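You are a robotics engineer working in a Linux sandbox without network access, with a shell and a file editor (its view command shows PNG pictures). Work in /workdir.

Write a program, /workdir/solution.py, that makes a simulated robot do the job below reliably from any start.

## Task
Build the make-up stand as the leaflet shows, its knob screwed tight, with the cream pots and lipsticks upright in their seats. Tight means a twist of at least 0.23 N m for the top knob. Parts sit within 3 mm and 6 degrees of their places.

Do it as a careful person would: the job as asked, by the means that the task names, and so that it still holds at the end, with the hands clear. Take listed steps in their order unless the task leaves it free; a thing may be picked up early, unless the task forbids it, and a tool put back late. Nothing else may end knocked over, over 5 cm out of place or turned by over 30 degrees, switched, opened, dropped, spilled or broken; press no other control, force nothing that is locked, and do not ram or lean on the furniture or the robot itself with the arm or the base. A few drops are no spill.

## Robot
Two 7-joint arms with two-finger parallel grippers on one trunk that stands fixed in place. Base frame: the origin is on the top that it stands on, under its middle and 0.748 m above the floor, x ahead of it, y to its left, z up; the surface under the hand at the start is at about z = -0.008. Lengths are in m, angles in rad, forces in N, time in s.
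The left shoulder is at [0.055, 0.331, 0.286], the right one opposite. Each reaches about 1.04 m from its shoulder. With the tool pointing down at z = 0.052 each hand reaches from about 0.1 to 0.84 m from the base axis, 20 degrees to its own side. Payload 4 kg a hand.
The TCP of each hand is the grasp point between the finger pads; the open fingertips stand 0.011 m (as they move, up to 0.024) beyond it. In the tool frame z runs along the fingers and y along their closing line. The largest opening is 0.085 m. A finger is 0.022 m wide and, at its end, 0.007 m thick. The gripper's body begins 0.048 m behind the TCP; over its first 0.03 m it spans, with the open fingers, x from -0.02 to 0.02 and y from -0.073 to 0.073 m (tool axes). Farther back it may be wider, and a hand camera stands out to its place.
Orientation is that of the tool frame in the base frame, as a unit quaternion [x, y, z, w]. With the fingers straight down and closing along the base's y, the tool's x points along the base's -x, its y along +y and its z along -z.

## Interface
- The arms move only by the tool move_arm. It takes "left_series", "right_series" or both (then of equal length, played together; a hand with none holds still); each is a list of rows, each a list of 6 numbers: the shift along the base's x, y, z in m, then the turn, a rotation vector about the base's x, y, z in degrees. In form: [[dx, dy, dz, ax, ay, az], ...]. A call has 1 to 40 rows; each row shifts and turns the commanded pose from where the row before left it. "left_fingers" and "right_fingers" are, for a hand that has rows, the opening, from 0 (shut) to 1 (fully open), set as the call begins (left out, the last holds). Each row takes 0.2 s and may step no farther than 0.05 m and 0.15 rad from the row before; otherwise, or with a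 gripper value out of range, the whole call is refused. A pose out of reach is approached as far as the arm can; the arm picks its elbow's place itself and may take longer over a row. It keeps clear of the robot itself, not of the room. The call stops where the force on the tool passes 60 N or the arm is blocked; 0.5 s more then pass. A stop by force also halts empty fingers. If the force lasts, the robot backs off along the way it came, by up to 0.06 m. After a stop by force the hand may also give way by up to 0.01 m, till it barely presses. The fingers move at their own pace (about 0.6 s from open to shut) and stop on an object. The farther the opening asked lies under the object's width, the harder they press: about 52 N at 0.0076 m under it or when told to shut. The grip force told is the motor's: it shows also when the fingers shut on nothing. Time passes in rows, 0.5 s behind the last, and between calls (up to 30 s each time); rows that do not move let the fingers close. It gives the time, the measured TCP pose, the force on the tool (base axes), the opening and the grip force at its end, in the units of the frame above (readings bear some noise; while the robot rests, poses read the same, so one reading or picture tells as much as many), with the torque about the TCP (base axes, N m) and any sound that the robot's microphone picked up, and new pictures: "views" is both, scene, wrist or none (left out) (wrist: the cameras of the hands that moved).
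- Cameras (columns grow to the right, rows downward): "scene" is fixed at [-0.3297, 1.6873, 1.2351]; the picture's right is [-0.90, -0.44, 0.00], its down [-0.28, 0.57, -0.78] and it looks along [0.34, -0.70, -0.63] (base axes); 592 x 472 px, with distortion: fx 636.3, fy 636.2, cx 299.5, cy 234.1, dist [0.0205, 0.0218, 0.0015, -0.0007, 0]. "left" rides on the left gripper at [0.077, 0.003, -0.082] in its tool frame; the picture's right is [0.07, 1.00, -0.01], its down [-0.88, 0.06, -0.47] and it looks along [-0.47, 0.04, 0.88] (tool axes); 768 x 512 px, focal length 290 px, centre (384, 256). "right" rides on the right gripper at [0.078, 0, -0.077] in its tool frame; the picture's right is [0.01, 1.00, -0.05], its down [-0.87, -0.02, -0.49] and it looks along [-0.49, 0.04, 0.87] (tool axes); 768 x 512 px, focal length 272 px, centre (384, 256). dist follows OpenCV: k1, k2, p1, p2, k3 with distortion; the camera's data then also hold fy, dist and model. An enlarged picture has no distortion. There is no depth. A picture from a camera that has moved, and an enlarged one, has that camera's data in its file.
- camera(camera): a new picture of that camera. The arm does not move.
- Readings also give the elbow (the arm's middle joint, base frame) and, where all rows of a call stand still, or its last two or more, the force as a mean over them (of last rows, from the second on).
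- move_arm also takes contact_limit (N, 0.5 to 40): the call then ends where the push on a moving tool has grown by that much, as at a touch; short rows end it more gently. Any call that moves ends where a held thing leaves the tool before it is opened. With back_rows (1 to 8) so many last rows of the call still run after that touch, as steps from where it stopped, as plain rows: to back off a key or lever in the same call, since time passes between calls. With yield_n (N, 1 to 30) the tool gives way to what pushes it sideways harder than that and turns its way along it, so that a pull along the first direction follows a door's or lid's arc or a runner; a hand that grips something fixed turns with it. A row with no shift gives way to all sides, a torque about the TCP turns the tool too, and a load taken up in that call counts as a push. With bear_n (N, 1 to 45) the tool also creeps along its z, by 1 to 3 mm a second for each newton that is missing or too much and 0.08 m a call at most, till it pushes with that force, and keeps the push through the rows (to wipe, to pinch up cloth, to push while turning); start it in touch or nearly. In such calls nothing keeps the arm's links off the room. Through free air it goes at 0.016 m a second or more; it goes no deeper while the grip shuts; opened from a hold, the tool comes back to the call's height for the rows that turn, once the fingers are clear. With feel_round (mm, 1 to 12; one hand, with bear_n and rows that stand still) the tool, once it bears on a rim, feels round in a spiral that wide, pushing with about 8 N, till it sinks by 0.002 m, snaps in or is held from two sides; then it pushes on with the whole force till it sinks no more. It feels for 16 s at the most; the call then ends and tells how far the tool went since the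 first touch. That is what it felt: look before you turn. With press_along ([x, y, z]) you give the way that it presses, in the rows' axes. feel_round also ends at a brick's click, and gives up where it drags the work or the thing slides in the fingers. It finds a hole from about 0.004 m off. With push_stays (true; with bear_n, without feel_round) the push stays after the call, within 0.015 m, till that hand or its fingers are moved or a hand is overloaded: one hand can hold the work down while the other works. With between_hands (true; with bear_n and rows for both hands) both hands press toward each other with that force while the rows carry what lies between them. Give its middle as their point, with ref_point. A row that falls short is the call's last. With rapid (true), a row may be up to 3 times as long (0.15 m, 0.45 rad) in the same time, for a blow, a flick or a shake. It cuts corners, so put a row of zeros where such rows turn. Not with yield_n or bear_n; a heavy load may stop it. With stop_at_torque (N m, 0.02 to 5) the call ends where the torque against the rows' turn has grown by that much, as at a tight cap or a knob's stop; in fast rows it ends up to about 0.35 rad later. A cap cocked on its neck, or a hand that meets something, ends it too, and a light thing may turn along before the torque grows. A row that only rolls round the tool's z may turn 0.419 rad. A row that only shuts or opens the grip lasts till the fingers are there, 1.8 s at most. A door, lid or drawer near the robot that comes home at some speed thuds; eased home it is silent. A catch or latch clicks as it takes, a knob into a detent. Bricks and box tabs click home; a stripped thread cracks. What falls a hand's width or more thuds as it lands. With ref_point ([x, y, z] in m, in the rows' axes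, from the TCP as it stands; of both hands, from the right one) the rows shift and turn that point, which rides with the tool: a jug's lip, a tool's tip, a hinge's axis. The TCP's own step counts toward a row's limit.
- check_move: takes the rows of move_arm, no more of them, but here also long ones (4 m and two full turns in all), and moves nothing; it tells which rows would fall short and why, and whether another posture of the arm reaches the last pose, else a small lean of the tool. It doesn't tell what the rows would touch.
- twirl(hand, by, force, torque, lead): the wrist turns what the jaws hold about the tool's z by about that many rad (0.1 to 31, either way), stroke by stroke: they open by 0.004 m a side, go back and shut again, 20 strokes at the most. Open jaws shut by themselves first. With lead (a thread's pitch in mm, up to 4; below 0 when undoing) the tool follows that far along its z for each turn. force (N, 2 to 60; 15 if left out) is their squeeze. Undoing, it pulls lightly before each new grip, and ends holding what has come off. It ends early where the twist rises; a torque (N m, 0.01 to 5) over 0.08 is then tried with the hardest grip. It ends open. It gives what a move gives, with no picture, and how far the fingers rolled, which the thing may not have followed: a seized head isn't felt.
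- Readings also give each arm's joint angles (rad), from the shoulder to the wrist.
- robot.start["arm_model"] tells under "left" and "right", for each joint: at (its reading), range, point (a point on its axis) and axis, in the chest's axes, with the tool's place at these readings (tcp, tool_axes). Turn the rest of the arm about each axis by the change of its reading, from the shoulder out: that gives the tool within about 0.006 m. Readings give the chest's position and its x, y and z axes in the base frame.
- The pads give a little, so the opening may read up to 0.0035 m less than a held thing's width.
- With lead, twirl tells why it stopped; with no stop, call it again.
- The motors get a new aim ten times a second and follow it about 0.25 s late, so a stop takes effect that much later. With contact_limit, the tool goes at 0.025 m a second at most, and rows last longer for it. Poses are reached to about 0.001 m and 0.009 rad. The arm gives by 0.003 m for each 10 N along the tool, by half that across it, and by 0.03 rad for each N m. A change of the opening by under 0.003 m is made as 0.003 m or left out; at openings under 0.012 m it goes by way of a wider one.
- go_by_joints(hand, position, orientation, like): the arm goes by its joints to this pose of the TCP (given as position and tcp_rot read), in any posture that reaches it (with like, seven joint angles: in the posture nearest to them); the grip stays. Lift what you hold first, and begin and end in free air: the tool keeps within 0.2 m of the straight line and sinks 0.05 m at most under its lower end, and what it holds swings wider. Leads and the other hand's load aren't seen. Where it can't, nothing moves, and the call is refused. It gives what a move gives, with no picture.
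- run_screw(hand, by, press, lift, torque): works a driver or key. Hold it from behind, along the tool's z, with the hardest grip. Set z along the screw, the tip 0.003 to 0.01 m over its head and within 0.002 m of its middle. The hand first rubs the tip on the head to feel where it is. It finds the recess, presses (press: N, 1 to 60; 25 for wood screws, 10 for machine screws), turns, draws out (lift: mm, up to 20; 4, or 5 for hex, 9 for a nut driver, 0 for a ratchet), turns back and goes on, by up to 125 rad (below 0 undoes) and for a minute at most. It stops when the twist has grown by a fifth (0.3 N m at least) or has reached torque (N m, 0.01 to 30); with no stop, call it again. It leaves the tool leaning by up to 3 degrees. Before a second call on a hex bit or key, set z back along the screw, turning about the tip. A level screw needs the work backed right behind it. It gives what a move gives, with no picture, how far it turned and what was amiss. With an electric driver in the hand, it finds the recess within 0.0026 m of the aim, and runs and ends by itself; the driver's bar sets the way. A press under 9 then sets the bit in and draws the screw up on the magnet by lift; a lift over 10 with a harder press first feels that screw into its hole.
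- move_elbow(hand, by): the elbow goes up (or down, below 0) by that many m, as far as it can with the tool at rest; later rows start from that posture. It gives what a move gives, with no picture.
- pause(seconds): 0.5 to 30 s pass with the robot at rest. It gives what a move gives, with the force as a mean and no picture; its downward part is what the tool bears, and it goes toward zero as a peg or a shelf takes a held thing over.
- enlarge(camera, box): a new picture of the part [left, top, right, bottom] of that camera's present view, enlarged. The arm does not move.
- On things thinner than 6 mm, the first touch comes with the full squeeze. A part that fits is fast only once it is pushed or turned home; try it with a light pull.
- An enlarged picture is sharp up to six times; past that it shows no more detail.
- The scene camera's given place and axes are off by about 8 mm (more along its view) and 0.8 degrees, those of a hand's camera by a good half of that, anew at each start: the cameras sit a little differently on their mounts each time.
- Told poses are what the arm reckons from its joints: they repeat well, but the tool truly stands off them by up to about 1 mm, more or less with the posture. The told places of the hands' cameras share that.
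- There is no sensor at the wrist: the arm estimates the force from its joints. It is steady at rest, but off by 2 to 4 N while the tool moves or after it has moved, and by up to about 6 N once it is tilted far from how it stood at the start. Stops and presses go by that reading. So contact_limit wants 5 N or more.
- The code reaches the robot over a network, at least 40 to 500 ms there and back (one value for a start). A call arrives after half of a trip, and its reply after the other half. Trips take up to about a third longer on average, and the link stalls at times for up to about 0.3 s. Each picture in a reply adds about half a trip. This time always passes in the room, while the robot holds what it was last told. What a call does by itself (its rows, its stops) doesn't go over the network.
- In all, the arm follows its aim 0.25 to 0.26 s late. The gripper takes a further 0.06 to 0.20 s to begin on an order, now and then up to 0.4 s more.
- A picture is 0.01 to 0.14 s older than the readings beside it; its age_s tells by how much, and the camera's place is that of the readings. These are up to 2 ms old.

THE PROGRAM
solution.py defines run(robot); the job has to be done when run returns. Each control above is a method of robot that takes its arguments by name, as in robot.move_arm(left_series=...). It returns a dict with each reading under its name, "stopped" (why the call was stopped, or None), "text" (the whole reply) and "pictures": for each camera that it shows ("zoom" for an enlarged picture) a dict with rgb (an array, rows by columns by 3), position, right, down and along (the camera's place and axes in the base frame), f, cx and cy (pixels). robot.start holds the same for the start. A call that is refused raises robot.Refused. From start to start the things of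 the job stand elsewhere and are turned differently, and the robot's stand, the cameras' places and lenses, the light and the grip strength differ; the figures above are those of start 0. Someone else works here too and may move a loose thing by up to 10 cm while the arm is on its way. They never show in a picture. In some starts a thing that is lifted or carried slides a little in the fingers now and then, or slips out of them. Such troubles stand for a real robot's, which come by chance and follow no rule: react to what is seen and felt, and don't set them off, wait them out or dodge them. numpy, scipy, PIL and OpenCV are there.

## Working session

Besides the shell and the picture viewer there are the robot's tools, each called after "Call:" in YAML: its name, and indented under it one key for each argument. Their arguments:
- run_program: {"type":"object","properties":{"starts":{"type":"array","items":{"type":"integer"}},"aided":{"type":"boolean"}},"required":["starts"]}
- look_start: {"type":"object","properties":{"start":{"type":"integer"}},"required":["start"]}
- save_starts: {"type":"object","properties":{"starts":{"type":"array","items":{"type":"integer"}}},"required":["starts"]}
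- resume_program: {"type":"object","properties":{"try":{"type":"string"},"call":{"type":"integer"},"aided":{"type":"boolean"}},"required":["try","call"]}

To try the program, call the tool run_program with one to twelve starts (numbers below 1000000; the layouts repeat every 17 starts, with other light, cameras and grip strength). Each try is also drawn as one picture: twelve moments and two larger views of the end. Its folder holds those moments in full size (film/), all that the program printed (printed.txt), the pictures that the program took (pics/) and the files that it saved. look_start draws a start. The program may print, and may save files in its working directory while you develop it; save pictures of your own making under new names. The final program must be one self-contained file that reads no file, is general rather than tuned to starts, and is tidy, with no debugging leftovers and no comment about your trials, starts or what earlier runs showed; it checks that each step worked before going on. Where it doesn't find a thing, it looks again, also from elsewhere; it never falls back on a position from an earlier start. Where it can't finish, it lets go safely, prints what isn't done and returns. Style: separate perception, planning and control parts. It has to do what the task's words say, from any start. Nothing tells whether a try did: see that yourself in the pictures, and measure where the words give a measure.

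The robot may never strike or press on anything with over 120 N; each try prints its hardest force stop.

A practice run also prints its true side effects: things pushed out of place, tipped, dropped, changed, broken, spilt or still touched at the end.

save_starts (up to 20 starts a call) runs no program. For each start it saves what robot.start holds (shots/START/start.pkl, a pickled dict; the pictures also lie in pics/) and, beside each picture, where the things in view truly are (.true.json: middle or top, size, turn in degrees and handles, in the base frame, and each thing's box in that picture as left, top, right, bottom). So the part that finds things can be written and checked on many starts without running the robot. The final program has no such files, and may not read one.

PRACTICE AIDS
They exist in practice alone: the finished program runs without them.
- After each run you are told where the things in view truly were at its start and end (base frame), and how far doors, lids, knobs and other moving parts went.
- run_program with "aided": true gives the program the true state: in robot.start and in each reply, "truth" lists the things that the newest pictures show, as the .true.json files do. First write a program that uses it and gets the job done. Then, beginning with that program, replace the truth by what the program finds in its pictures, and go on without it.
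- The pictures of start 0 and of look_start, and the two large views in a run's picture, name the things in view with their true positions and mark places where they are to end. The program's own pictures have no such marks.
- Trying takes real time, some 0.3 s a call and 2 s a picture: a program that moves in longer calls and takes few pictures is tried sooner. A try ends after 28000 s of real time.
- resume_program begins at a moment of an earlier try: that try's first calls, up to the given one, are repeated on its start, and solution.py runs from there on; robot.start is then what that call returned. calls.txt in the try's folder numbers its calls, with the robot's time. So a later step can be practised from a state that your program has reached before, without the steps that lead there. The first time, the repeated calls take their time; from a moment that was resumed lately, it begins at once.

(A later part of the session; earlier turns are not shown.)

View /tmp/m.png

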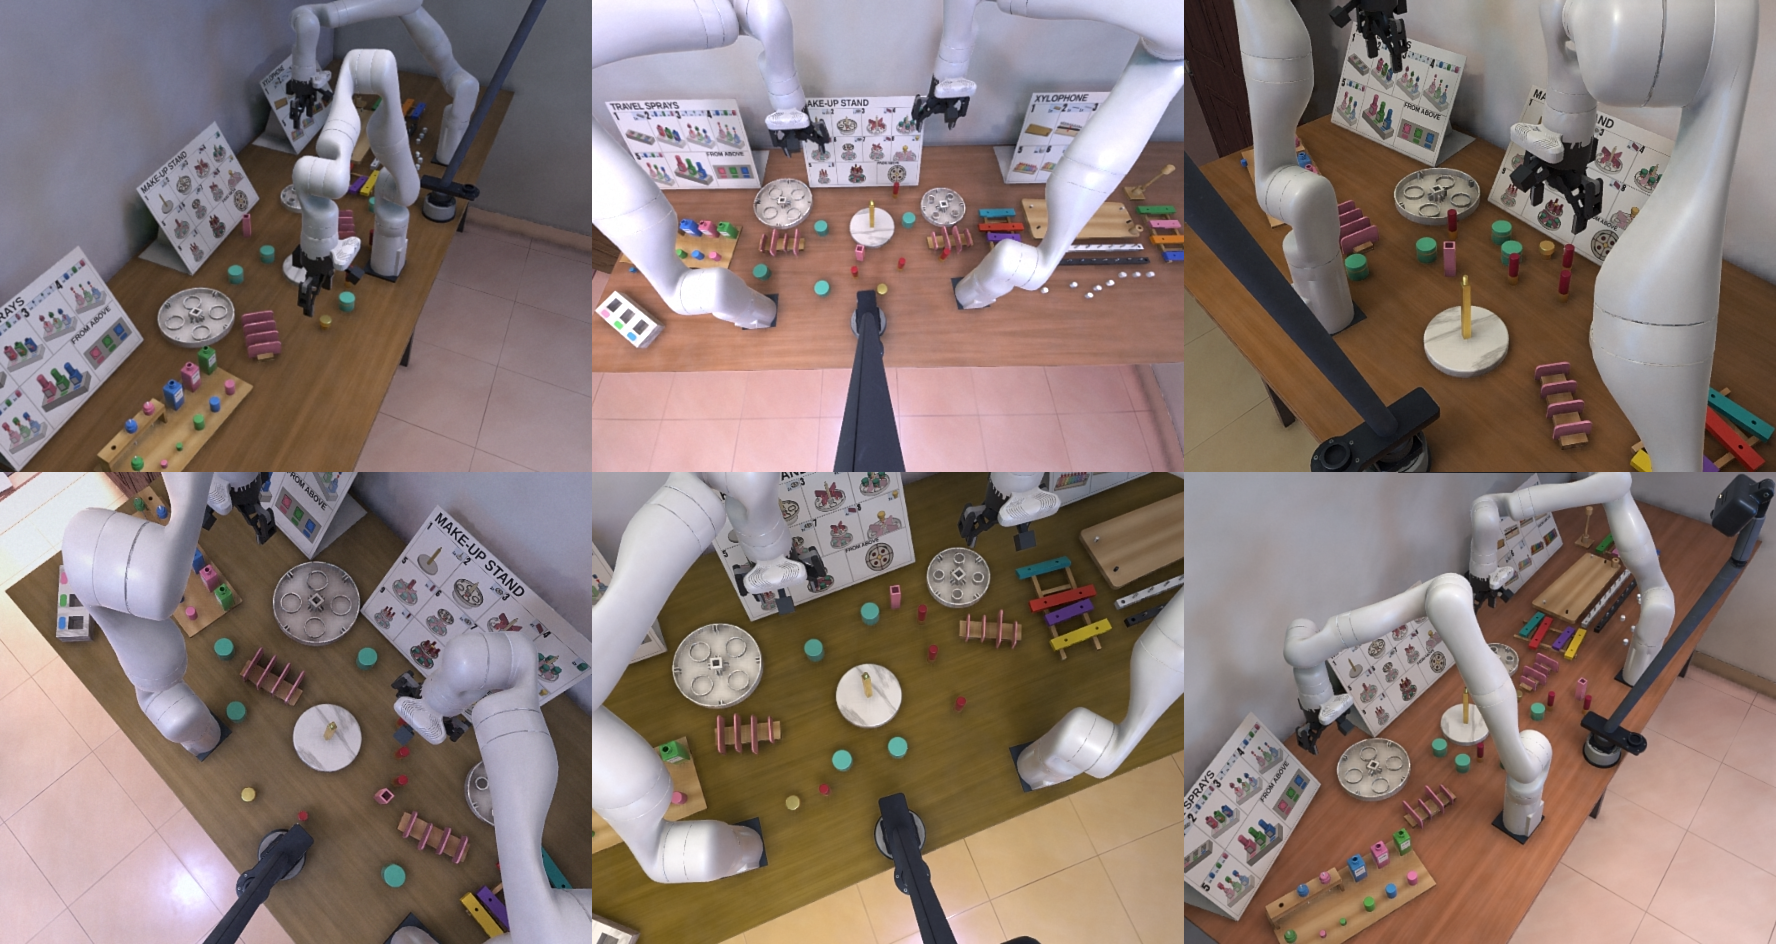

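```bash
cd /workdir; python3 -c "
from PIL import Image
for k,r in enumerate([range(6,12),range(12,17)]):
    ims=[Image.open(f'shots/{s}/pics/000_scene.png') for s in r]
    W,H=ims[0].size
    m=Image.new('RGB',(W*3,H*2))
    for i,im in enumerate(ims): m.paste(im,((i%3)*W,(i//3)*H))
    m.save(f'/tmp/m{k}.png')
"; tail -20 /tmp/all.txt; grep -c . /tmp/all.txt; cut -d'[' -f1 /tmp/all.txt | sort | uniq -c | grep -v start
```

```text
   lipstick [0.266, -0.387, 0.027] [0.019, 0.019, 0.068] -8.0 0 [-0.007, 0.061] 
   cream pot [0.244, 0.053, 0.011] [0.04, 0.04, 0.036] 114.0 0 [-0.007, 0.029] 
   lipstick [0.099, -0.116, 0.027] [0.019, 0.019, 0.068] 72.0 0 [-0.007, 0.061] 
== start 16 [0.2063, 0.7812, 0.2937] [0.3767, 0.0091, 0.3271] [0.0, 1.0, 0.0, 0.0] [0.0, 1.0, 0.0, 0.001] [ 0.0215 -0.1583  0.8674] 294.0 267.4
   stand foot [0.333, 0.455, 0.075] [0.147, 0.147, 0.163] 88.0 0 [-0.007, 0.156] 
   large tier [0.508, 0.11, 0.008] [0.196, 0.196, 0.029] -89.0 0 [-0.007, 0.023] 
   small tier [0.56, 0.718, 0.008] [0.147, 0.147, 0.029] -81.0 0 [-0.007, 0.023] 
   square sleeve [0.462, 0.368, 0.03] [0.022, 0.022, 0.073] -148.0 0 [-0.007, 0.067] 
   long divider [0.382, 0.784, 0.019] [0.081, 0.004, 0.041] -35.0 0 [-0.002, 0.039] 
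   long divider [0.362, 0.755, 0.019] [0.081, 0.004, 0.041] -35.0 0 [-0.002, 0.039] 
   long divider [0.301, 0.168, 0.019] [0.081, 0.004, 0.041] 172.0 0 [-0.002, 0.039] 
   long divider [0.305, 0.238, 0.019] [0.081, 0.004, 0.041] 172.0 0 [-0.002, 0.039] 
   short divider [0.3, 0.203, 0.015] [0.057, 0.004, 0.033] -8.0 0 [-0.002, 0.031] 
   short divider [0.298, 0.274, 0.015] [0.057, 0.004, 0.033] 173.0 0 [-0.002, 0.031] 
   short divider [0.322, 0.698, 0.015] [0.057, 0.004, 0.033] -35.0 0 [-0.002, 0.031] 
   short divider [0.331, 0.734, 0.015] [0.057, 0.004, 0.033] 146.0 0 [-0.002, 0.031] 
   cream pot [0.479, 0.533, 0.012] [0.041, 0.041, 0.037] 26.0 0 [-0.007, 0.03] 
   lipstick [0.447, 0.476, 0.028] [0.02, 0.02, 0.07] 54.0 0 [-0.007, 0.064] 
   cream pot [0.185, 0.557, 0.012] [0.041, 0.041, 0.037] -136.0 0 [-0.007, 0.03] 
   lipstick [0.088, 0.186, 0.028] [0.02, 0.02, 0.07] 11.0 0 [-0.007, 0.064] 
289
     35    cream pot 
     17    large tier 
     35    lipstick 
     67    long divider 
     67    short divider 
     17    small tier 
     17    square sleeve 
     17    stand foot 
```

View /tmp/m0.png

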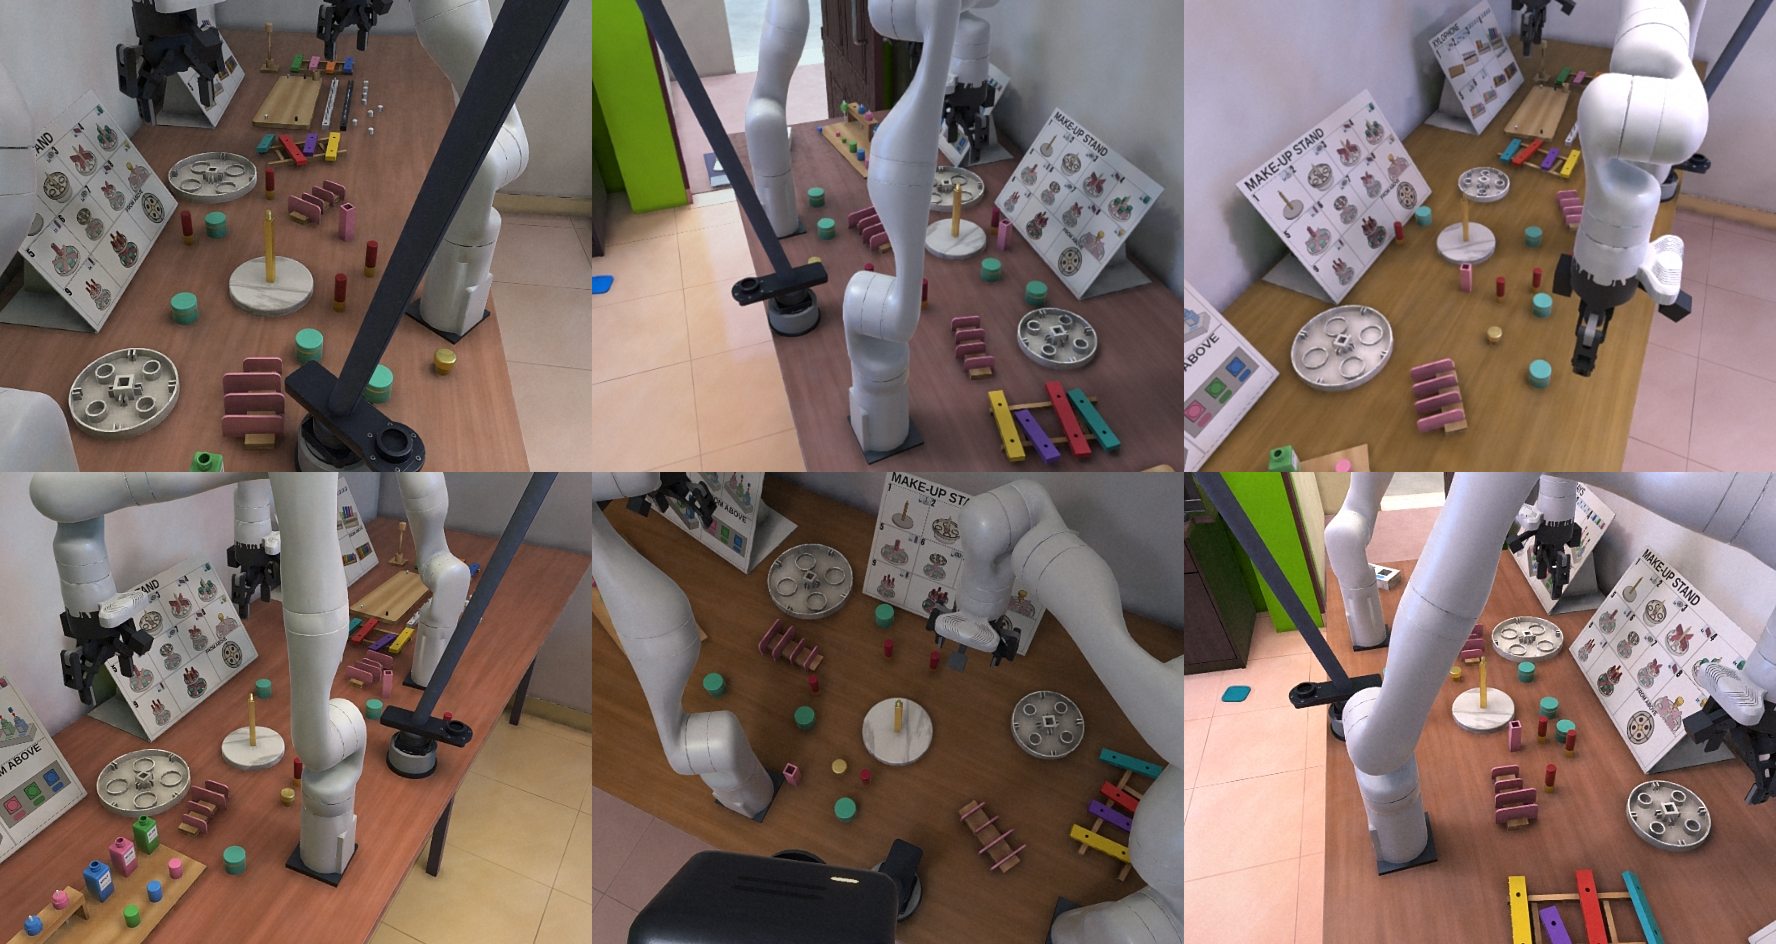

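View /tmp/m1.png

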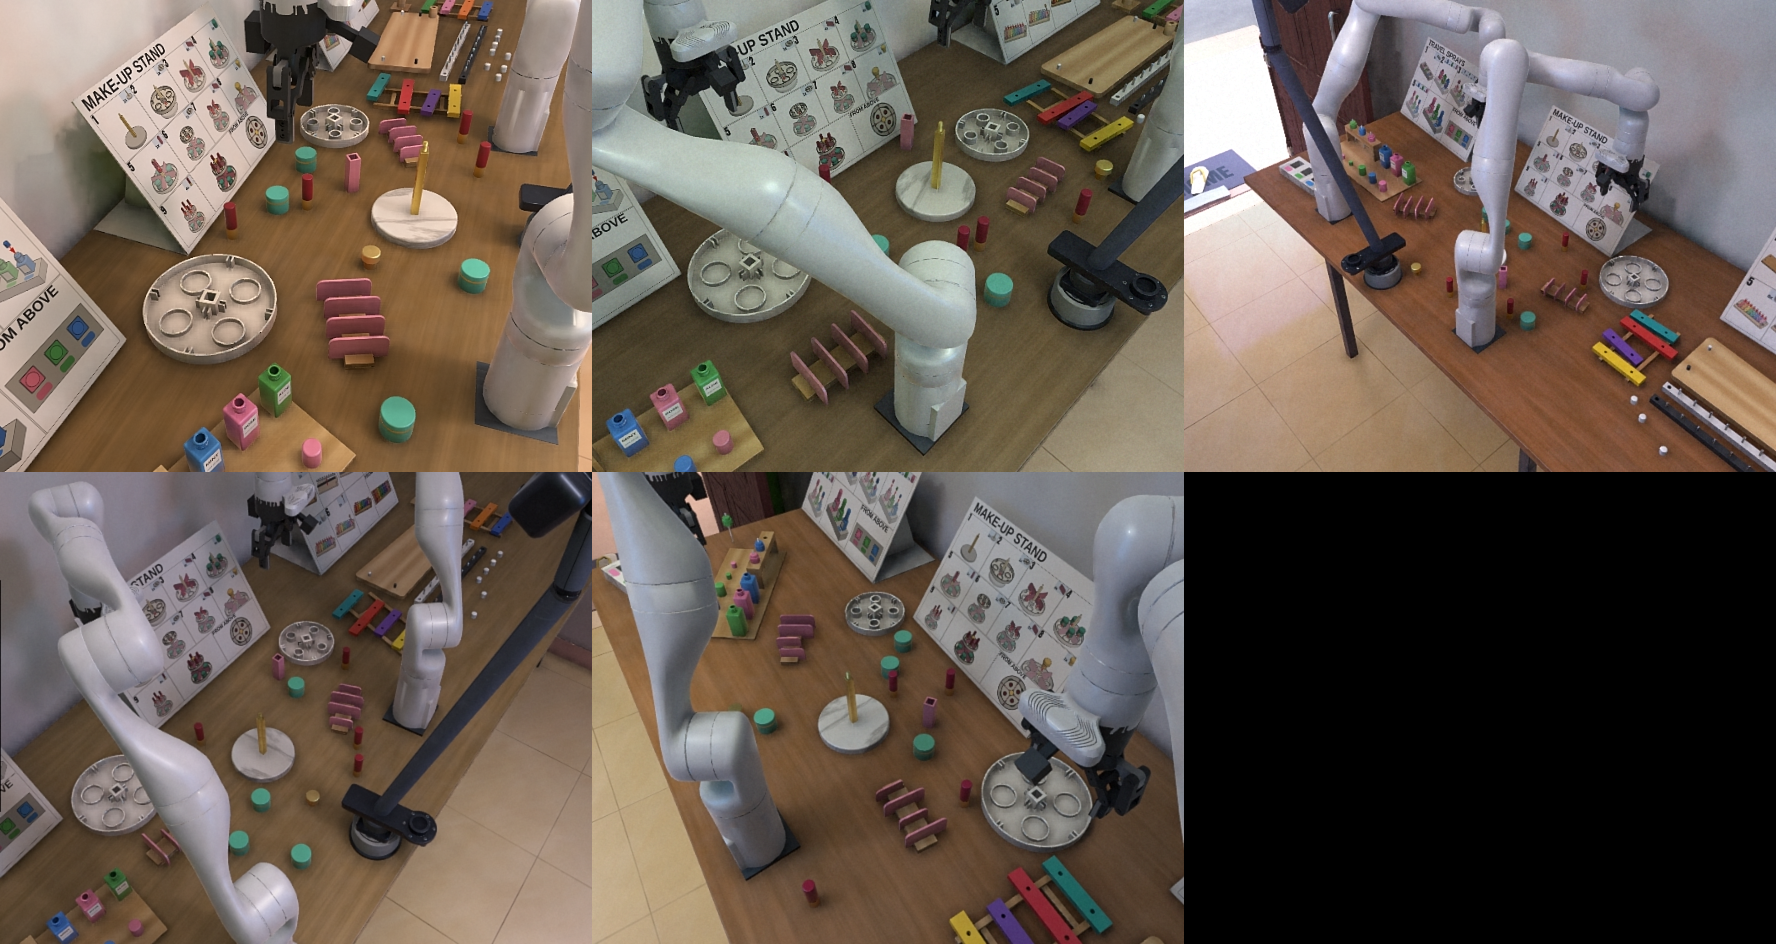

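```bash
cd /workdir; cat > solution.py <<'EOF'
def run(robot):
    for box in ([70,0,290,260],[80,70,190,180],[160,20,260,120],[120,120,230,250],[190,70,290,200],[135,245,285,365],[365,135,465,255],[295,100,375,155],[305,270,400,375],[340,230,400,280],[255,140,375,220]):
        r=robot.enlarge(camera="scene",box=box)
        print(r['text'], {k:(v.shape if k=='rgb' else v) for k,v in r['pictures']['zoom'].items()})
    print(r.get('truth'))
EOF
```

```text
(no output)
```

Call:
run_program:
  starts: [12]
  aided: true

```text
start 12: the program ran to its end; ended at 1 s after 11 calls; force stops 0; side effects: none; picture: runs/002_start12/film.png
truly, at the start (base frame, m): stand foot middle [0.24, -0.009, 0.087], turned 99.0 degrees; large tier middle [0.525, 0.292, 0.016], turned -88.0 degrees; small tier middle [0.454, -0.286, 0.016], turned -120.0 degrees; square sleeve middle [0.371, -0.075, 0.039], turned 123.0 degrees; long divider middle [0.282, 0.324, 0.027], turned 18.0 degrees; long divider middle [0.294, 0.288, 0.027], turned 18.0 degrees; long divider middle [0.306, 0.252, 0.027], turned 18.0 degrees; long divider middle [0.325, 0.22, 0.027], turned 19.0 degrees; short divider middle [0.264, -0.199, 0.023], turned 26.0 degrees; short divider middle [0.28, -0.233, 0.023], turned 26.0 degrees; short divider middle [0.297, -0.267, 0.023], turned 26.0 degrees; short divider middle [0.323, -0.295, 0.023], turned 25.0 degrees; cream pot middle [0.497, 0.021, 0.02], turned 124.0 degrees; lipstick middle [0.129, -0.185, 0.038], turned 34.0 degrees; cream pot middle [0.214, 0.417, 0.02], turned -114.0 degrees; lipstick middle [0.169, -0.302, 0.038], turned -135.0 degrees
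truly, at the end (base frame, m): stand foot middle [0.24, -0.009, 0.087], turned 99.0 degrees; large tier middle [0.525, 0.292, 0.016], turned -88.0 degrees; small tier middle [0.454, -0.286, 0.016], turned -120.0 degrees; square sleeve middle [0.371, -0.075, 0.039], turned 123.0 degrees; long divider middle [0.282, 0.324, 0.027], turned 18.0 degrees; long divider middle [0.294, 0.288, 0.027], turned 18.0 degrees; long divider middle [0.306, 0.252, 0.027], turned 18.0 degrees; long divider middle [0.325, 0.22, 0.027], turned 19.0 degrees; short divider middle [0.264, -0.199, 0.023], turned 26.0 degrees; short divider middle [0.28, -0.233, 0.023], turned 26.0 degrees; short divider middle [0.297, -0.267, 0.023], turned 26.0 degrees; short divider middle [0.323, -0.295, 0.023], turned 25.0 degrees; cream pot middle [0.497, 0.021, 0.02], turned 124.0 degrees; lipstick middle [0.129, -0.185, 0.038], turned 34.0 degrees; cream pot middle [0.214, 0.417, 0.02], turned -114.0 degrees; lipstick middle [0.169, -0.302, 0.038], turned -135.0 degrees
7141]), 'right': array([-0.9622, -0.2724,  0.    ]), 'down': array([-0.1802,  0.6365, -0.7499]), 'along': array([ 0.2043, -0.7216, -0.6615]), 'f': 2821.3, 'cx': 198.3, 'cy': 444.1, 'age_s': 0.095, 'rgb': (476, 592, 3)}
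[{'name': 'stand foot', 'centre': [0.24, -0.009, 0.087], 'size': [0.157, 0.157, 0.175], 'yaw': 99.0, 'tilt': 0, 'foot_top_z': [0.0, 0.175]}, {'name': 'large tier', 'centre': [0.525, 0.292, 0.016], 'size': [0.21, 0.21, 0.031], 'yaw': -88.0, 'tilt': 0, 'foot_top_z': [0.0, 0.031]}, {'name': 'small tier', 'centre': [0.454, -0.286, 0.016], 'size': [0.157, 0.157, 0.031], 'yaw': -120.0, 'tilt': 0, 'foot_top_z': [0.0, 0.031]}, {'name': 'square sleeve', 'centre': [0.371, -0.075, 0.039], 'size': [0.023, 0.023, 0.079], 'yaw': 123.0, 'tilt': 0, 'foot_top_z': [0.0, 0.078]}, {'name': 'long divider', 'centre': [0.282, 0.324, 0.027], 'size': [0.087, 0.004, 0.044], 'yaw': 18.0, 'tilt': 0, 'foot_top_z': [0.005, 0.049]}, {'name': 'long divider', 'centre': [0.294, 0.288, 0.027], 'size': [0.087, 0.004, 0.044], 'yaw': 18.0, 'tilt': 0, 'foot_top_z': [0.005, 0.049]}, {'name': 'long divider', 'centre': [0.306, 0.252, 0.027], 'size': [0.087, 0.004, 0.044], 'yaw': 18.0, 'tilt': 0, 'foot_top_z': [0.005, 0.049]}, {'name': 'long divider', 'centre': [0.325, 0.22, 0.027], 'size': [0.087, 0.004, 0.044], 'yaw': 19.0, 'tilt': 0, 'foot_top_z': [0.005, 0.049]}, {'name': 'short divider', 'centre': [0.264, -0.199, 0.023], 'size': [0.061, 0.004, 0.036], 'yaw': 26.0, 'tilt': 0, 'foot_top_z': [0.005, 0.041]}, {'name': 'short divider', 'centre': [0.28, -0.233, 0.023], 'size': [0.061, 0.004, 0.036], 'yaw': 26.0, 'tilt': 0, 'foot_top_z': [0.005, 0.041]}, {'name': 'short divider', 'centre': [0.297, -0.267, 0.023], 'size': [0.061, 0.004, 0.036], 'yaw': 26.0, 'tilt': 0, 'foot_top_z': [0.005, 0.041]}, {'name': 'short divider', 'centre': [0.323, -0.295, 0.023], 'size': [0.061, 0.004, 0.036], 'yaw': 25.0, 'tilt': 6, 'foot_top_z': [0.005, 0.041]}, {'name': 'cream pot', 'centre': [0.497, 0.021, 0.02], 'size': [0.044, 0.044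, 0.04], 'yaw': 124.0, 'tilt': 0, 'foot_top_z': [0.0, 0.04]}, {'name': 'lipstick', 'centre': [0.129, -0.185, 0.038], 'size': [0.021, 0.021, 0.075], 'yaw': 34.0, 'tilt': 0, 'foot_top_z': [0.0, 0.075]}, {'name': 'cream pot', 'centre': [0.214, 0.417, 0.02], 'size': [0.044, 0.044, 0.04], 'yaw': -114.0, 'tilt': 0, 'foot_top_z': [0.0, 0.04]}, {'name': 'lipstick', 'centre': [0.169, -0.302, 0.038], 'size': [0.021, 0.021, 0.075], 'yaw': -135.0, 'tilt': 0, 'foot_top_z': [0.0, 0.075]}]
```

```bash
cd /workdir; ls -R runs | head -60; cut -c1-400 runs/002_start12/printed.txt | head -30
```

```text
runs:
002_start12

runs/002_start12:
calls.txt
film
film.png
pics
printed.txt
solution.py

runs/002_start12/film:
00_0s.png
01_0s.png
02_0s.png
03_0s.png
04_0s.png
05_0s.png
06_1s.png
07_1s.png
08_1s.png
09_1s.png
10_1s.png
11_1s.png

runs/002_start12/pics:
000_left.json
000_left.png
000_right.json
000_right.png
000_scene.json
000_scene.png
001_zoom.json
001_zoom.png
002_zoom.json
002_zoom.png
003_zoom.json
003_zoom.png
004_zoom.json
004_zoom.png
005_zoom.json
005_zoom.png
006_zoom.json
006_zoom.png
007_zoom.json
007_zoom.png
008_zoom.json
008_zoom.png
009_zoom.json
009_zoom.png
010_zoom.json
010_zoom.png
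011_zoom.json
011_zoom.png
1.85 times; it has an f, cx and cy of its own {'position': array([0.2238, 0.8473, 0.7141]), 'right': array([-0.9622, -0.2724,  0.    ]), 'down': array([-0.1802,  0.6365, -0.7499]), 'along': array([ 0.2043, -0.7216, -0.6615]), 'f': 1056.7, 'cx': 506.8, 'cy': 405.3, 'age_s': 0.054, 'rgb': (476, 592, 3)}
4.36 times; it has an f, cx and cy of its own {'position': array([0.2238, 0.8473, 0.7141]), 'right': array([-0.9622, -0.2724,  0.    ]), 'down': array([-0.1802,  0.6365, -0.7499]), 'along': array([ 0.2043, -0.7216, -0.6615]), 'f': 2488.8, 'cx': 987.9, 'cy': 656.2, 'age_s': 0.06, 'rgb': (476, 592, 3)}
4.83 times; it has an f, cx and cy of its own {'position': array([0.2238, 0.8473, 0.7141]), 'right': array([-0.9622, -0.2724,  0.    ]), 'down': array([-0.1802,  0.6365, -0.7499]), 'along': array([ 0.2043, -0.7216, -0.6615]), 'f': 2757.5, 'cx': 704.8, 'cy': 964.4, 'age_s': 0.057, 'rgb': (476, 592, 3)}
3.67 times; it has an f, cx and cy of its own {'position': array([0.2238, 0.8473, 0.7141]), 'right': array([-0.9622, -0.2724,  0.    ]), 'down': array([-0.1802,  0.6365, -0.7499]), 'along': array([ 0.2043, -0.7216, -0.6615]), 'f': 2097.6, 'cx': 735.0, 'cy': 372.6, 'age_s': 0.053, 'rgb': (476, 592, 3)}
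3.69 times; it has an f, cx and cy of its own {'position': array([0.2238, 0.8473, 0.7141]), 'right': array([-0.9622, -0.2724,  0.    ]), 'down': array([-0.1802,  0.6365, -0.7499]), 'along': array([ 0.2043, -0.7216, -0.6615]), 'f': 2104.4, 'cx': 498.9, 'cy': 556.1, 'age_s': 0.049, 'rgb': (476, 592, 3)}
3.97 times; it has an f, cx and cy of its own {'position': array([0.2238, 0.8473, 0.7141]), 'right': array([-0.9622, -0.2724,  0.    ]), 'down': array([-0.1802,  0.6365, -0.7499]), 'along': array([ 0.2043, -0.7216, -0.6615]), 'f': 2266.2, 'cx': 632.5, 'cy': -90.6, 'age_s': 0.093, 'rgb': (476, 592, 3)}
3.98 times; it has an f, cx and cy of its own {'position': array([0.2238, 0.8473, 0.7141]), 'right': array([-0.9622, -0.2724,  0.    ]), 'down': array([-0.1802,  0.6365, -0.7499]), 'along': array([ 0.2043, -0.7216, -0.6615]), 'f': 2272.5, 'cx': -177.5, 'cy': 344.2, 'age_s': 0.089, 'rgb': (476, 592, 3)}
7.43 times; it has an f, cx and cy of its own {'position': array([0.2238, 0.8473, 0.7141]), 'right': array([-0.9622, -0.2724,  0.    ]), 'down': array([-0.1802,  0.6365, -0.7499]), 'along': array([ 0.2043, -0.7216, -0.6615]), 'f': 4239.5, 'cx': 1.8, 'cy': 935.5, 'age_s': 0.095, 'rgb': (476, 592, 3)}
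4.57 times; it has an f, cx and cy of its own {'position': array([0.2238, 0.8473, 0.7141]), 'right': array([-0.9622, -0.2724,  0.    ]), 'down': array([-0.1802,  0.6365, -0.7499]), 'along': array([ 0.2043, -0.7216, -0.6615]), 'f': 2606.8, 'cx': 35.5, 'cy': -219.4, 'age_s': 0.082, 'rgb': (476, 592, 3)}
9.55 times; it has an f, cx and cy of its own {'position': array([0.2238, 0.8473, 0.7141]), 'right': array([-0.9622, -0.2724,  0.    ]), 'down': array([-0.1802,  0.6365, -0.7499]), 'along': array([ 0.2043, -0.7216, -0.6615]), 'f': 5450.3, 'cx': -415.9, 'cy': -78.5, 'age_s': 0.098, 'rgb': (476, 592, 3)}
4.94 times; it has an f, cx and cy of its own {'position': array([0.2238, 0.8473, 0.7141]), 'right': array([-0.9622, -0.2724,  0.    ]), 'down': array([-0.1802,  0.6365, -0.7499]), 'along': array([ 0.2043, -0.7216, -0.6615]), 'f': 2821.3, 'cx': 198.3, 'cy': 444.1, 'age_s': 0.095, 'rgb': (476, 592, 3)}
[{'name': 'stand foot', 'centre': [0.24, -0.009, 0.087], 'size': [0.157, 0.157, 0.175], 'yaw': 99.0, 'tilt': 0, 'foot_top_z': [0.0, 0.175]}, {'name': 'large tier', 'centre': [0.525, 0.292, 0.016], 'size': [0.21, 0.21, 0.031], 'yaw': -88.0, 'tilt': 0, 'foot_top_z': [0.0, 0.031]}, {'name': 'small tier', 'centre': [0.454, -0.286, 0.016], 'size': [0.157, 0.157, 0.031], 'yaw': -120.0, 'tilt': 0, 'foot_
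```

```bash
cd /workdir; mkdir -p dev; cat > dev/mont.py <<'EOF'
import sys
from PIL import Image
def mont(files,cols,out='/tmp/m.png',scale=1.0):
    ims=[Image.open(f).convert('RGB') if isinstance(f,str) else Image.fromarray(f) for f in files]
    W=max(i.size[0] for i in ims);H=max(i.size[1] for i in ims)
    rows=(len(ims)+cols-1)//cols
    m=Image.new('RGB',(W*cols,H*rows))
    for i,im in enumerate(ims): m.paste(im,((i%cols)*W,(i//cols)*H))
    if scale!=1: m=m.resize((int(m.size[0]*scale),int(m.size[1]*scale)),Image.LANCZOS)
    m.save(out)
if __name__=='__main__':
    mont(sys.argv[4:],int(sys.argv[2]),sys.argv[1],float(sys.argv[3]))
EOF
P=runs/002_start12/pics; python3 dev/mont.py /tmp/m0.png 3 1 $P/00{1,2,3,4,5}_zoom.png;  python3 dev/mont.py /tmp/m1.png 3 1 $P/0{06,07,08,09,10,11}_zoom.png
```

```text
(no output)
```

View /tmp/m0.png

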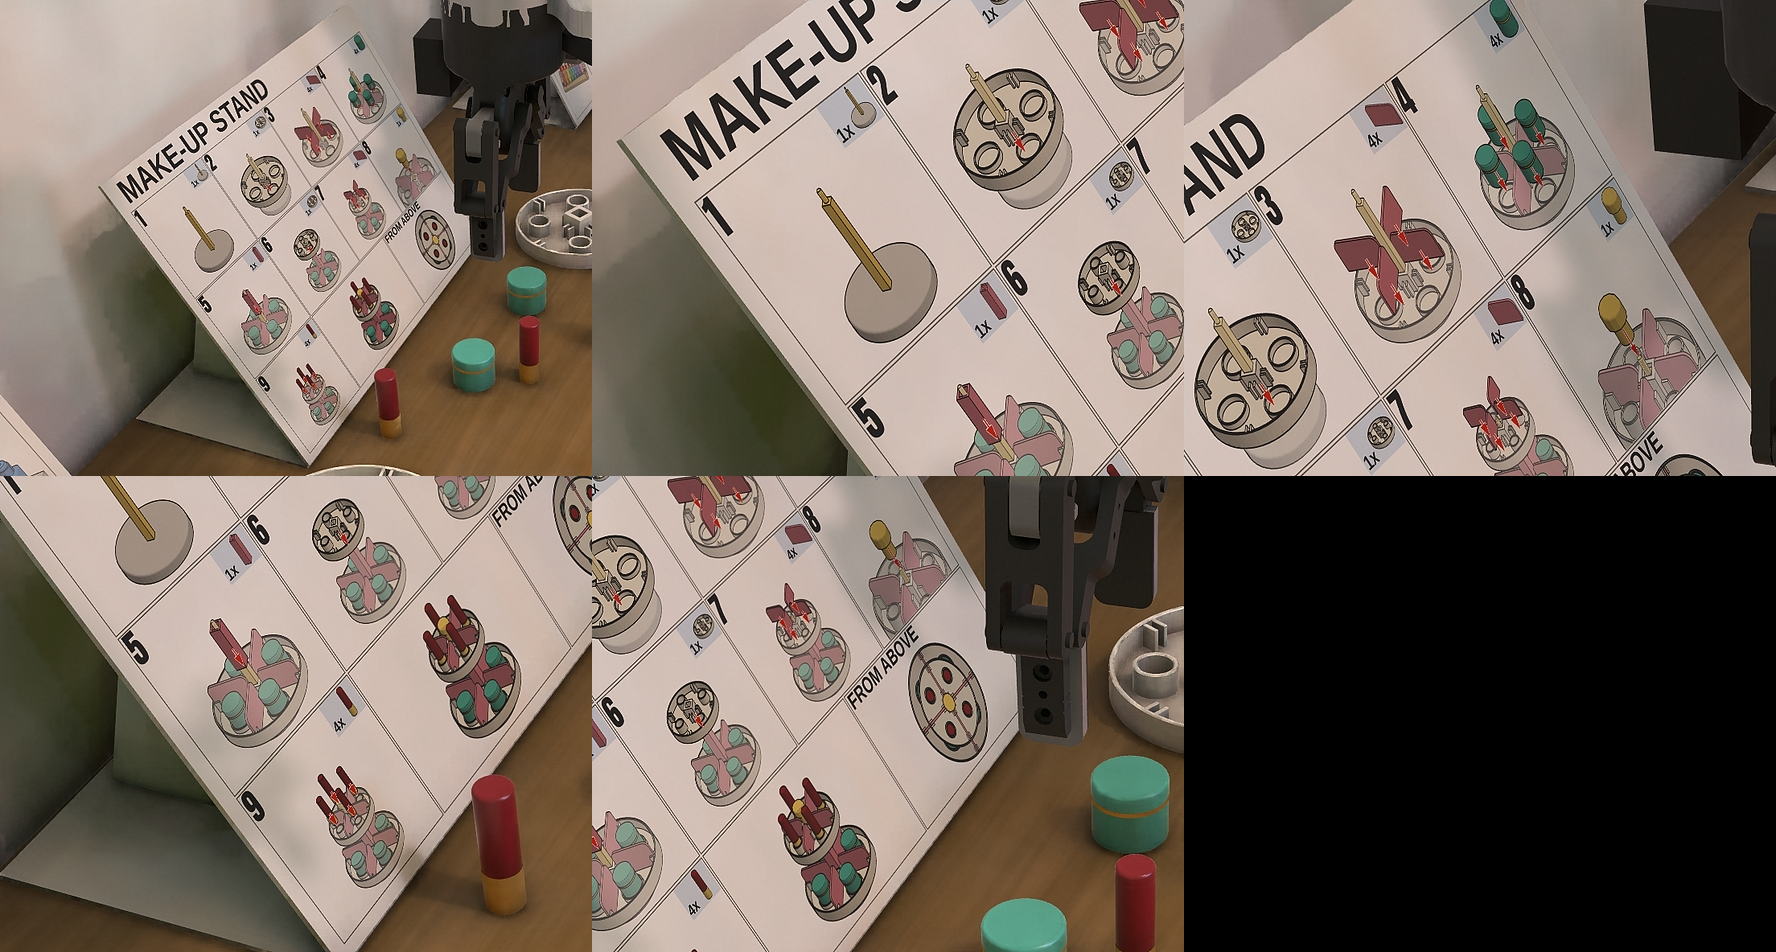

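View /tmp/m1.png

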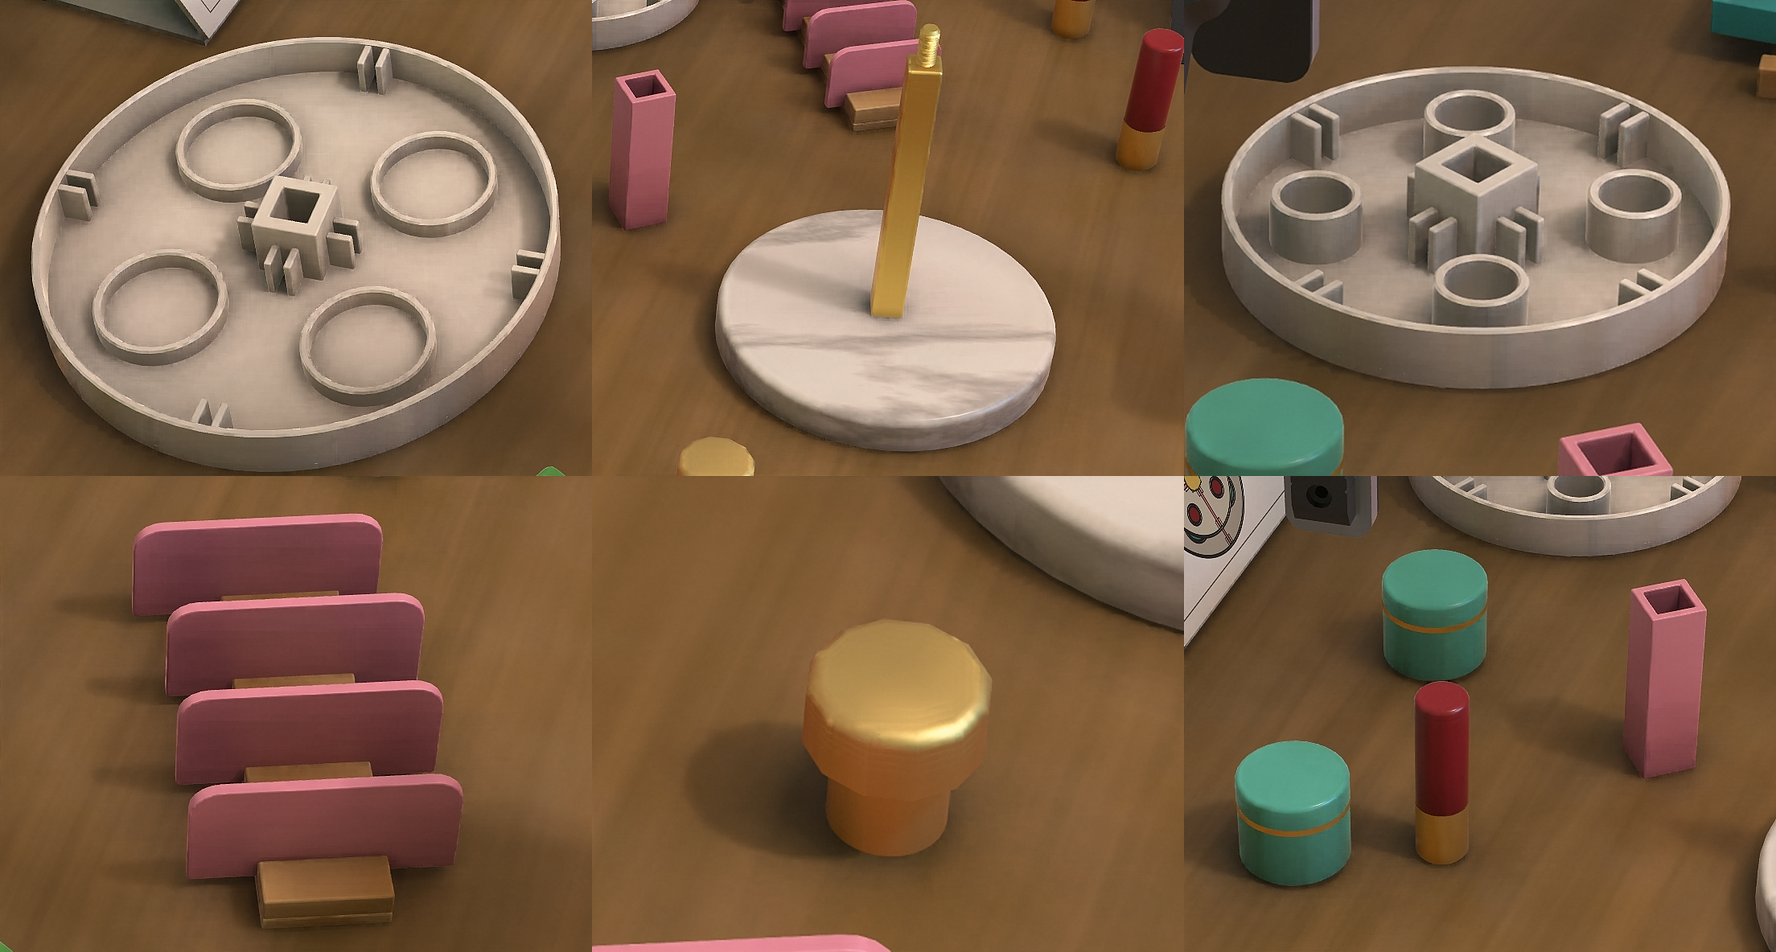

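```bash
cd /workdir; cat > solution.py <<'EOF'
import numpy as np, time, os
from scipy.spatial.transform import Rotation as Rot
def down(yaw,tilt=0):
    # camera side (tool x) points along yaw
    return Rot.from_euler('z',yaw,degrees=True).as_matrix()@np.diag([1.,-1,-1])@Rot.from_euler('y',tilt,degrees=True).as_matrix()
def run(robot):
    print(os.getcwd(), os.cpu_count())
    st=robot.start; h='left'
    cmd=[np.array(st[h+'_position']),Rot.from_quat(st[h+'_tcp_rot']).as_matrix()]
    def rows(p,R):
        d=p-cmd[0]; w=Rot.from_matrix(R@cmd[1].T).as_rotvec()
        n=int(max(1,np.ceil(np.linalg.norm(d)/.045),np.ceil(np.linalg.norm(w)/.14)))
        return [list(map(float,np.r_[d/n,np.degrees(w)/n]))]*n
    def go(p,R,extra=0,**k):
        p=np.array(p,float); t=time.time()
        rw=rows(p,R)+[[0]*6]*extra
        r=robot.move_arm(**{h+'_series':rw},**k); cmd[0]=p;cmd[1]=R
        e=np.array(r[h+'_position'])-p; w=Rot.from_matrix(Rot.from_quat(r[h+'_tcp_rot']).as_matrix()@R.T).as_rotvec()
        print(len(rw),'t',r['time_s'],'real %.2f'%(time.time()-t),'err mm',(e*1e3).round(2),'mrad',(w*1e3).round(1),r[h+'_wrist_force'],r[h+'_moment'],r[h+'_joint angles'],r['stopped'],list(r['pictures']))
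        return r
    print(robot.check_move(left_series=[[-.25,.2,-.2,0,0,0]]))
    print(robot.check_move(left_series=[[0,0,0,0,0,170],[0,0,0,0,0,170]]))
    print(robot.check_move(left_series=[[-.40,-.13,-.2,0,0,0]]))
    print(robot.check_move(left_series=[[0.05,-.37,0,0,0,0]]))
    print(robot.check_move(left_series=[[0.0,0,-.1,0,0,0]]))
    c=np.array([.457,.283,.15])
    r=go(c,down(180)); print(r['text'])
    go(c,down(180)); go(c,down(180),3)
    for d in ([.0003,0,0],[.0006,0,0],[.0006,.0003,0],[.0006,.0006,0],[0,0,0],[0,0,-.01],[0,0,-.02],[0,0,-.05],[0,0,0]):
        go(c+d,down(180))
    r=go(c+[0,0,-.05],down(180),contact_limit=8); print(r['text'])
    for yaw,tilt,z in ((180,0,.13),(180,25,.13),(120,0,.13),(90,25,.13),(90,-15,.15),(180,0,.07),(240,0,.13),(270,25,.13)):
        R=down(yaw,tilt)
        # camera axis through the tier
        cam=np.array([.078,0,-.08]); al=R@np.array([-.2,0,.98])
        p=np.array([.457,.283,.02])-al*(z+.08)/abs(al[2])*abs(al[2])-R@cam
        go(p,R,1)
        t=time.time(); r=robot.camera(camera=h); print('cam',time.time()-t,r.keys(),r['text'])
        t=time.time(); r=robot.enlarge(camera=h,box=[184,30,584,310]); print('zoom',time.time()-t,r['text'],{k:(v.shape if k=='rgb' else v) for k,v in r['pictures']['zoom'].items()})
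    for f in (.7,.4,.15,0):
        r=go(cmd[0],cmd[1],3,left_fingers=f,views='wrist'); print(r['left_width'],r['left_gripper_force'])
    print(robot.move_elbow(hand='left',by=-.05)['text'])
EOF
```

```text
(no output)
```

Call:
run_program:
  starts: [1]
  aided: true

```text
start 1: the program ran to its end; ended at 38 s after 47 calls; force stops 0; side effects: none; picture: runs/003_start1/film.png
truly, at the start (base frame, m): stand foot middle [0.324, -0.04, 0.089], turned 172.0 degrees; large tier middle [0.457, 0.283, 0.015], turned -98.0 degrees; small tier middle [0.384, -0.31, 0.015], turned -88.0 degrees; square sleeve middle [0.214, 0.009, 0.039], turned 72.0 degrees; long divider middle [0.28, 0.222, 0.027], turned -4.0 degrees; long divider middle [0.286, 0.299, 0.027], turned -4.0 degrees; long divider middle [0.244, -0.286, 0.027], turned -178.0 degrees; long divider middle [0.241, -0.324, 0.027], turned 1.0 degrees; short divider middle [0.243, -0.248, 0.023], turned 1.0 degrees; short divider middle [0.283, 0.26, 0.023], turned 175.0 degrees; short divider middle [0.288, 0.337, 0.023], turned -5.0 degrees; short divider middle [0.245, -0.363, 0.023], turned 1.0 degrees; cream pot middle [0.329, 0.139, 0.02], turned -175.0 degrees; lipstick middle [0.455, -0.141, 0.038], turned 8.0 degrees; cream pot middle [0.111, 0.136, 0.02], turned -75.0 degrees; lipstick middle [0.163, -0.12, 0.038], turned 126.0 degrees
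truly, at the end (base frame, m): stand foot middle [0.324, -0.04, 0.089], turned 172.0 degrees; large tier middle [0.457, 0.283, 0.015], turned -98.0 degrees; small tier middle [0.384, -0.31, 0.015], turned -88.0 degrees; square sleeve middle [0.214, 0.009, 0.039], turned 72.0 degrees; long divider middle [0.28, 0.222, 0.027], turned -4.0 degrees; long divider middle [0.286, 0.299, 0.027], turned -4.0 degrees; long divider middle [0.244, -0.286, 0.027], turned -178.0 degrees; long divider middle [0.241, -0.324, 0.027], turned 1.0 degrees; short divider middle [0.243, -0.248, 0.023], turned 1.0 degrees; short divider middle [0.283, 0.26, 0.023], turned 175.0 degrees; short divider middle [0.288, 0.337, 0.023], turned -5.0 degrees; short divider middle [0.245, -0.363, 0.023], turned 1.0 degrees; cream pot middle [0.329, 0.139, 0.02], turned -175.0 degrees; lipstick middle [0.455, -0.141, 0.038], turned 8.0 degrees; cream pot middle [0.111, 0.136, 0.02], turned -75.0 degrees; lipstick middle [0.163, -0.12, 0.038], turned 126.0 degrees
ct_keys(['stopped', 'text', 'taken', 'truth', 'pictures']) taken
zoom 0.5334703922271729 1.83 times; it has an f, cx and cy of its own {'position': array([0.461 , 0.213 , 0.2136]), 'right': array([-0.8879,  0.4523,  0.0832]), 'down': array([ 0.4312,  0.8818, -0.191 ]), 'along': array([-0.1598, -0.1338, -0.978 ]), 'f': 469.5, 'cx': 384.0, 'cy': 413.3, 'age_s': 0.03, 'rgb': (512, 768, 3)}
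6 t 29.6 real 0.88 err mm [ -1.6  -78.69 -43.5 ] mrad [-581.9   36.2   50.8] [0.4, -2.8, -0.1] [0.16, 0.06, -0.19] [-1.204, 1.524, -1.316, 1.808, 0.515, 0.923, 1.424] None []
cam 0.6118772029876709 dict_keys(['stopped', 'text', 'taken', 'truth', 'pictures']) taken
zoom 0.5620827674865723 1.83 times; it has an f, cx and cy of its own {'position': array([0.455 , 0.3127, 0.1876]), 'right': array([-0.9958, -0.0141,  0.0909]), 'down': array([-0.0649,  0.8088, -0.5844]), 'along': array([-0.0653, -0.5879, -0.8063]), 'f': 469.5, 'cx': 384.0, 'cy': 413.3, 'age_s': 0.019, 'rgb': (512, 768, 3)}
4 t 31.6 real 1.53 err mm [ -1.4  -78.79 -43.5 ] mrad [-582.    35.6   48. ] [0.5, -2.8, 0.0] [0.17, 0.07, -0.2] [-1.204, 1.524, -1.316, 1.806, 0.515, 0.925, 1.424] None ['left']
0.0593 0.0
4 t 33.3 real 1.36 err mm [ -1.4  -78.79 -43.5 ] mrad [-582.    35.6   48. ] [0.4, -2.7, -0.1] [0.14, 0.07, -0.19] [-1.204, 1.524, -1.316, 1.806, 0.515, 0.925, 1.424] None ['left']
0.0343 0.0
4 t 34.9 real 1.38 err mm [ -1.4  -78.79 -43.5 ] mrad [-582.    35.6   48. ] [0.2, -2.8, -0.1] [0.15, 0.05, -0.17] [-1.204, 1.524, -1.316, 1.806, 0.515, 0.925, 1.424] None ['left']
0.0125 0.1
4 t 36.5 real 1.40 err mm [ -0.4  -78.99 -43.5 ] mrad [-582.    35.6   48. ] [-0.9, -2.6, -0.2] [0.09, -0.09, -0.05] [-1.201, 1.524, -1.316, 1.803, 0.515, 0.925, 1.424] None ['left']
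0.0 53.1
time_s: 37.7
left_position: [0.4557, 0.29, 0.0755]
left_tcp_rot: [0.636, -0.598, 0.336, 0.353]
left_wrist_force: [0.7, -1.6, -1.3]
left_moment: [-0.09, 0.2, -0.14]
left_width: 0.0
left_gripper_force: 53.7
left_joint angles: [-1.218, 1.625, -1.433, 1.805, 0.668, 0.998, 1.283]
left_elbow: [0.1951, 0.728, 0.2689]
right_position: [0.4881, -0.2393, 0.2893]
right_tcp_rot: [0.0, 1.0, 0.0, 0.001]
right_wrist_force: [-0.7, -0.2, -0.2]
right_moment: [-0.02, -0.06, 0.02]
right_width: 0.0852
right_gripper_force: 0.1
right_joint angles: [-0.48, 0.559, -1.134, 1.496, 0.508, 1.41, 2.464]
right_elbow: [0.249, -0.439, 0.646]
chest position: [0.0001, 0.0002, 0.2857]
chest axes: [[1.0, 0.0, 0.0], [0.0, 1.0, 0.0], [0.0, 0.0, 1.0]]
head pan, tilt: [-0.068, 1.127]
```

Call:
save_starts:
  starts: [17,34,18,33,50]

```text
shots/17: start.pkl, pics/000_scene.true.json, pics/000_right.true.json, pics/000_left.true.json
shots/34: start.pkl, pics/000_scene.true.json, pics/000_right.true.json, pics/000_left.true.json
shots/18: start.pkl, pics/000_scene.true.json, pics/000_right.true.json, pics/000_left.true.json
shots/33: start.pkl, pics/000_scene.true.json, pics/000_right.true.json, pics/000_left.true.json
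shots/50: start.pkl, pics/000_scene.true.json, pics/000_right.true.json, pics/000_left.true.json
```

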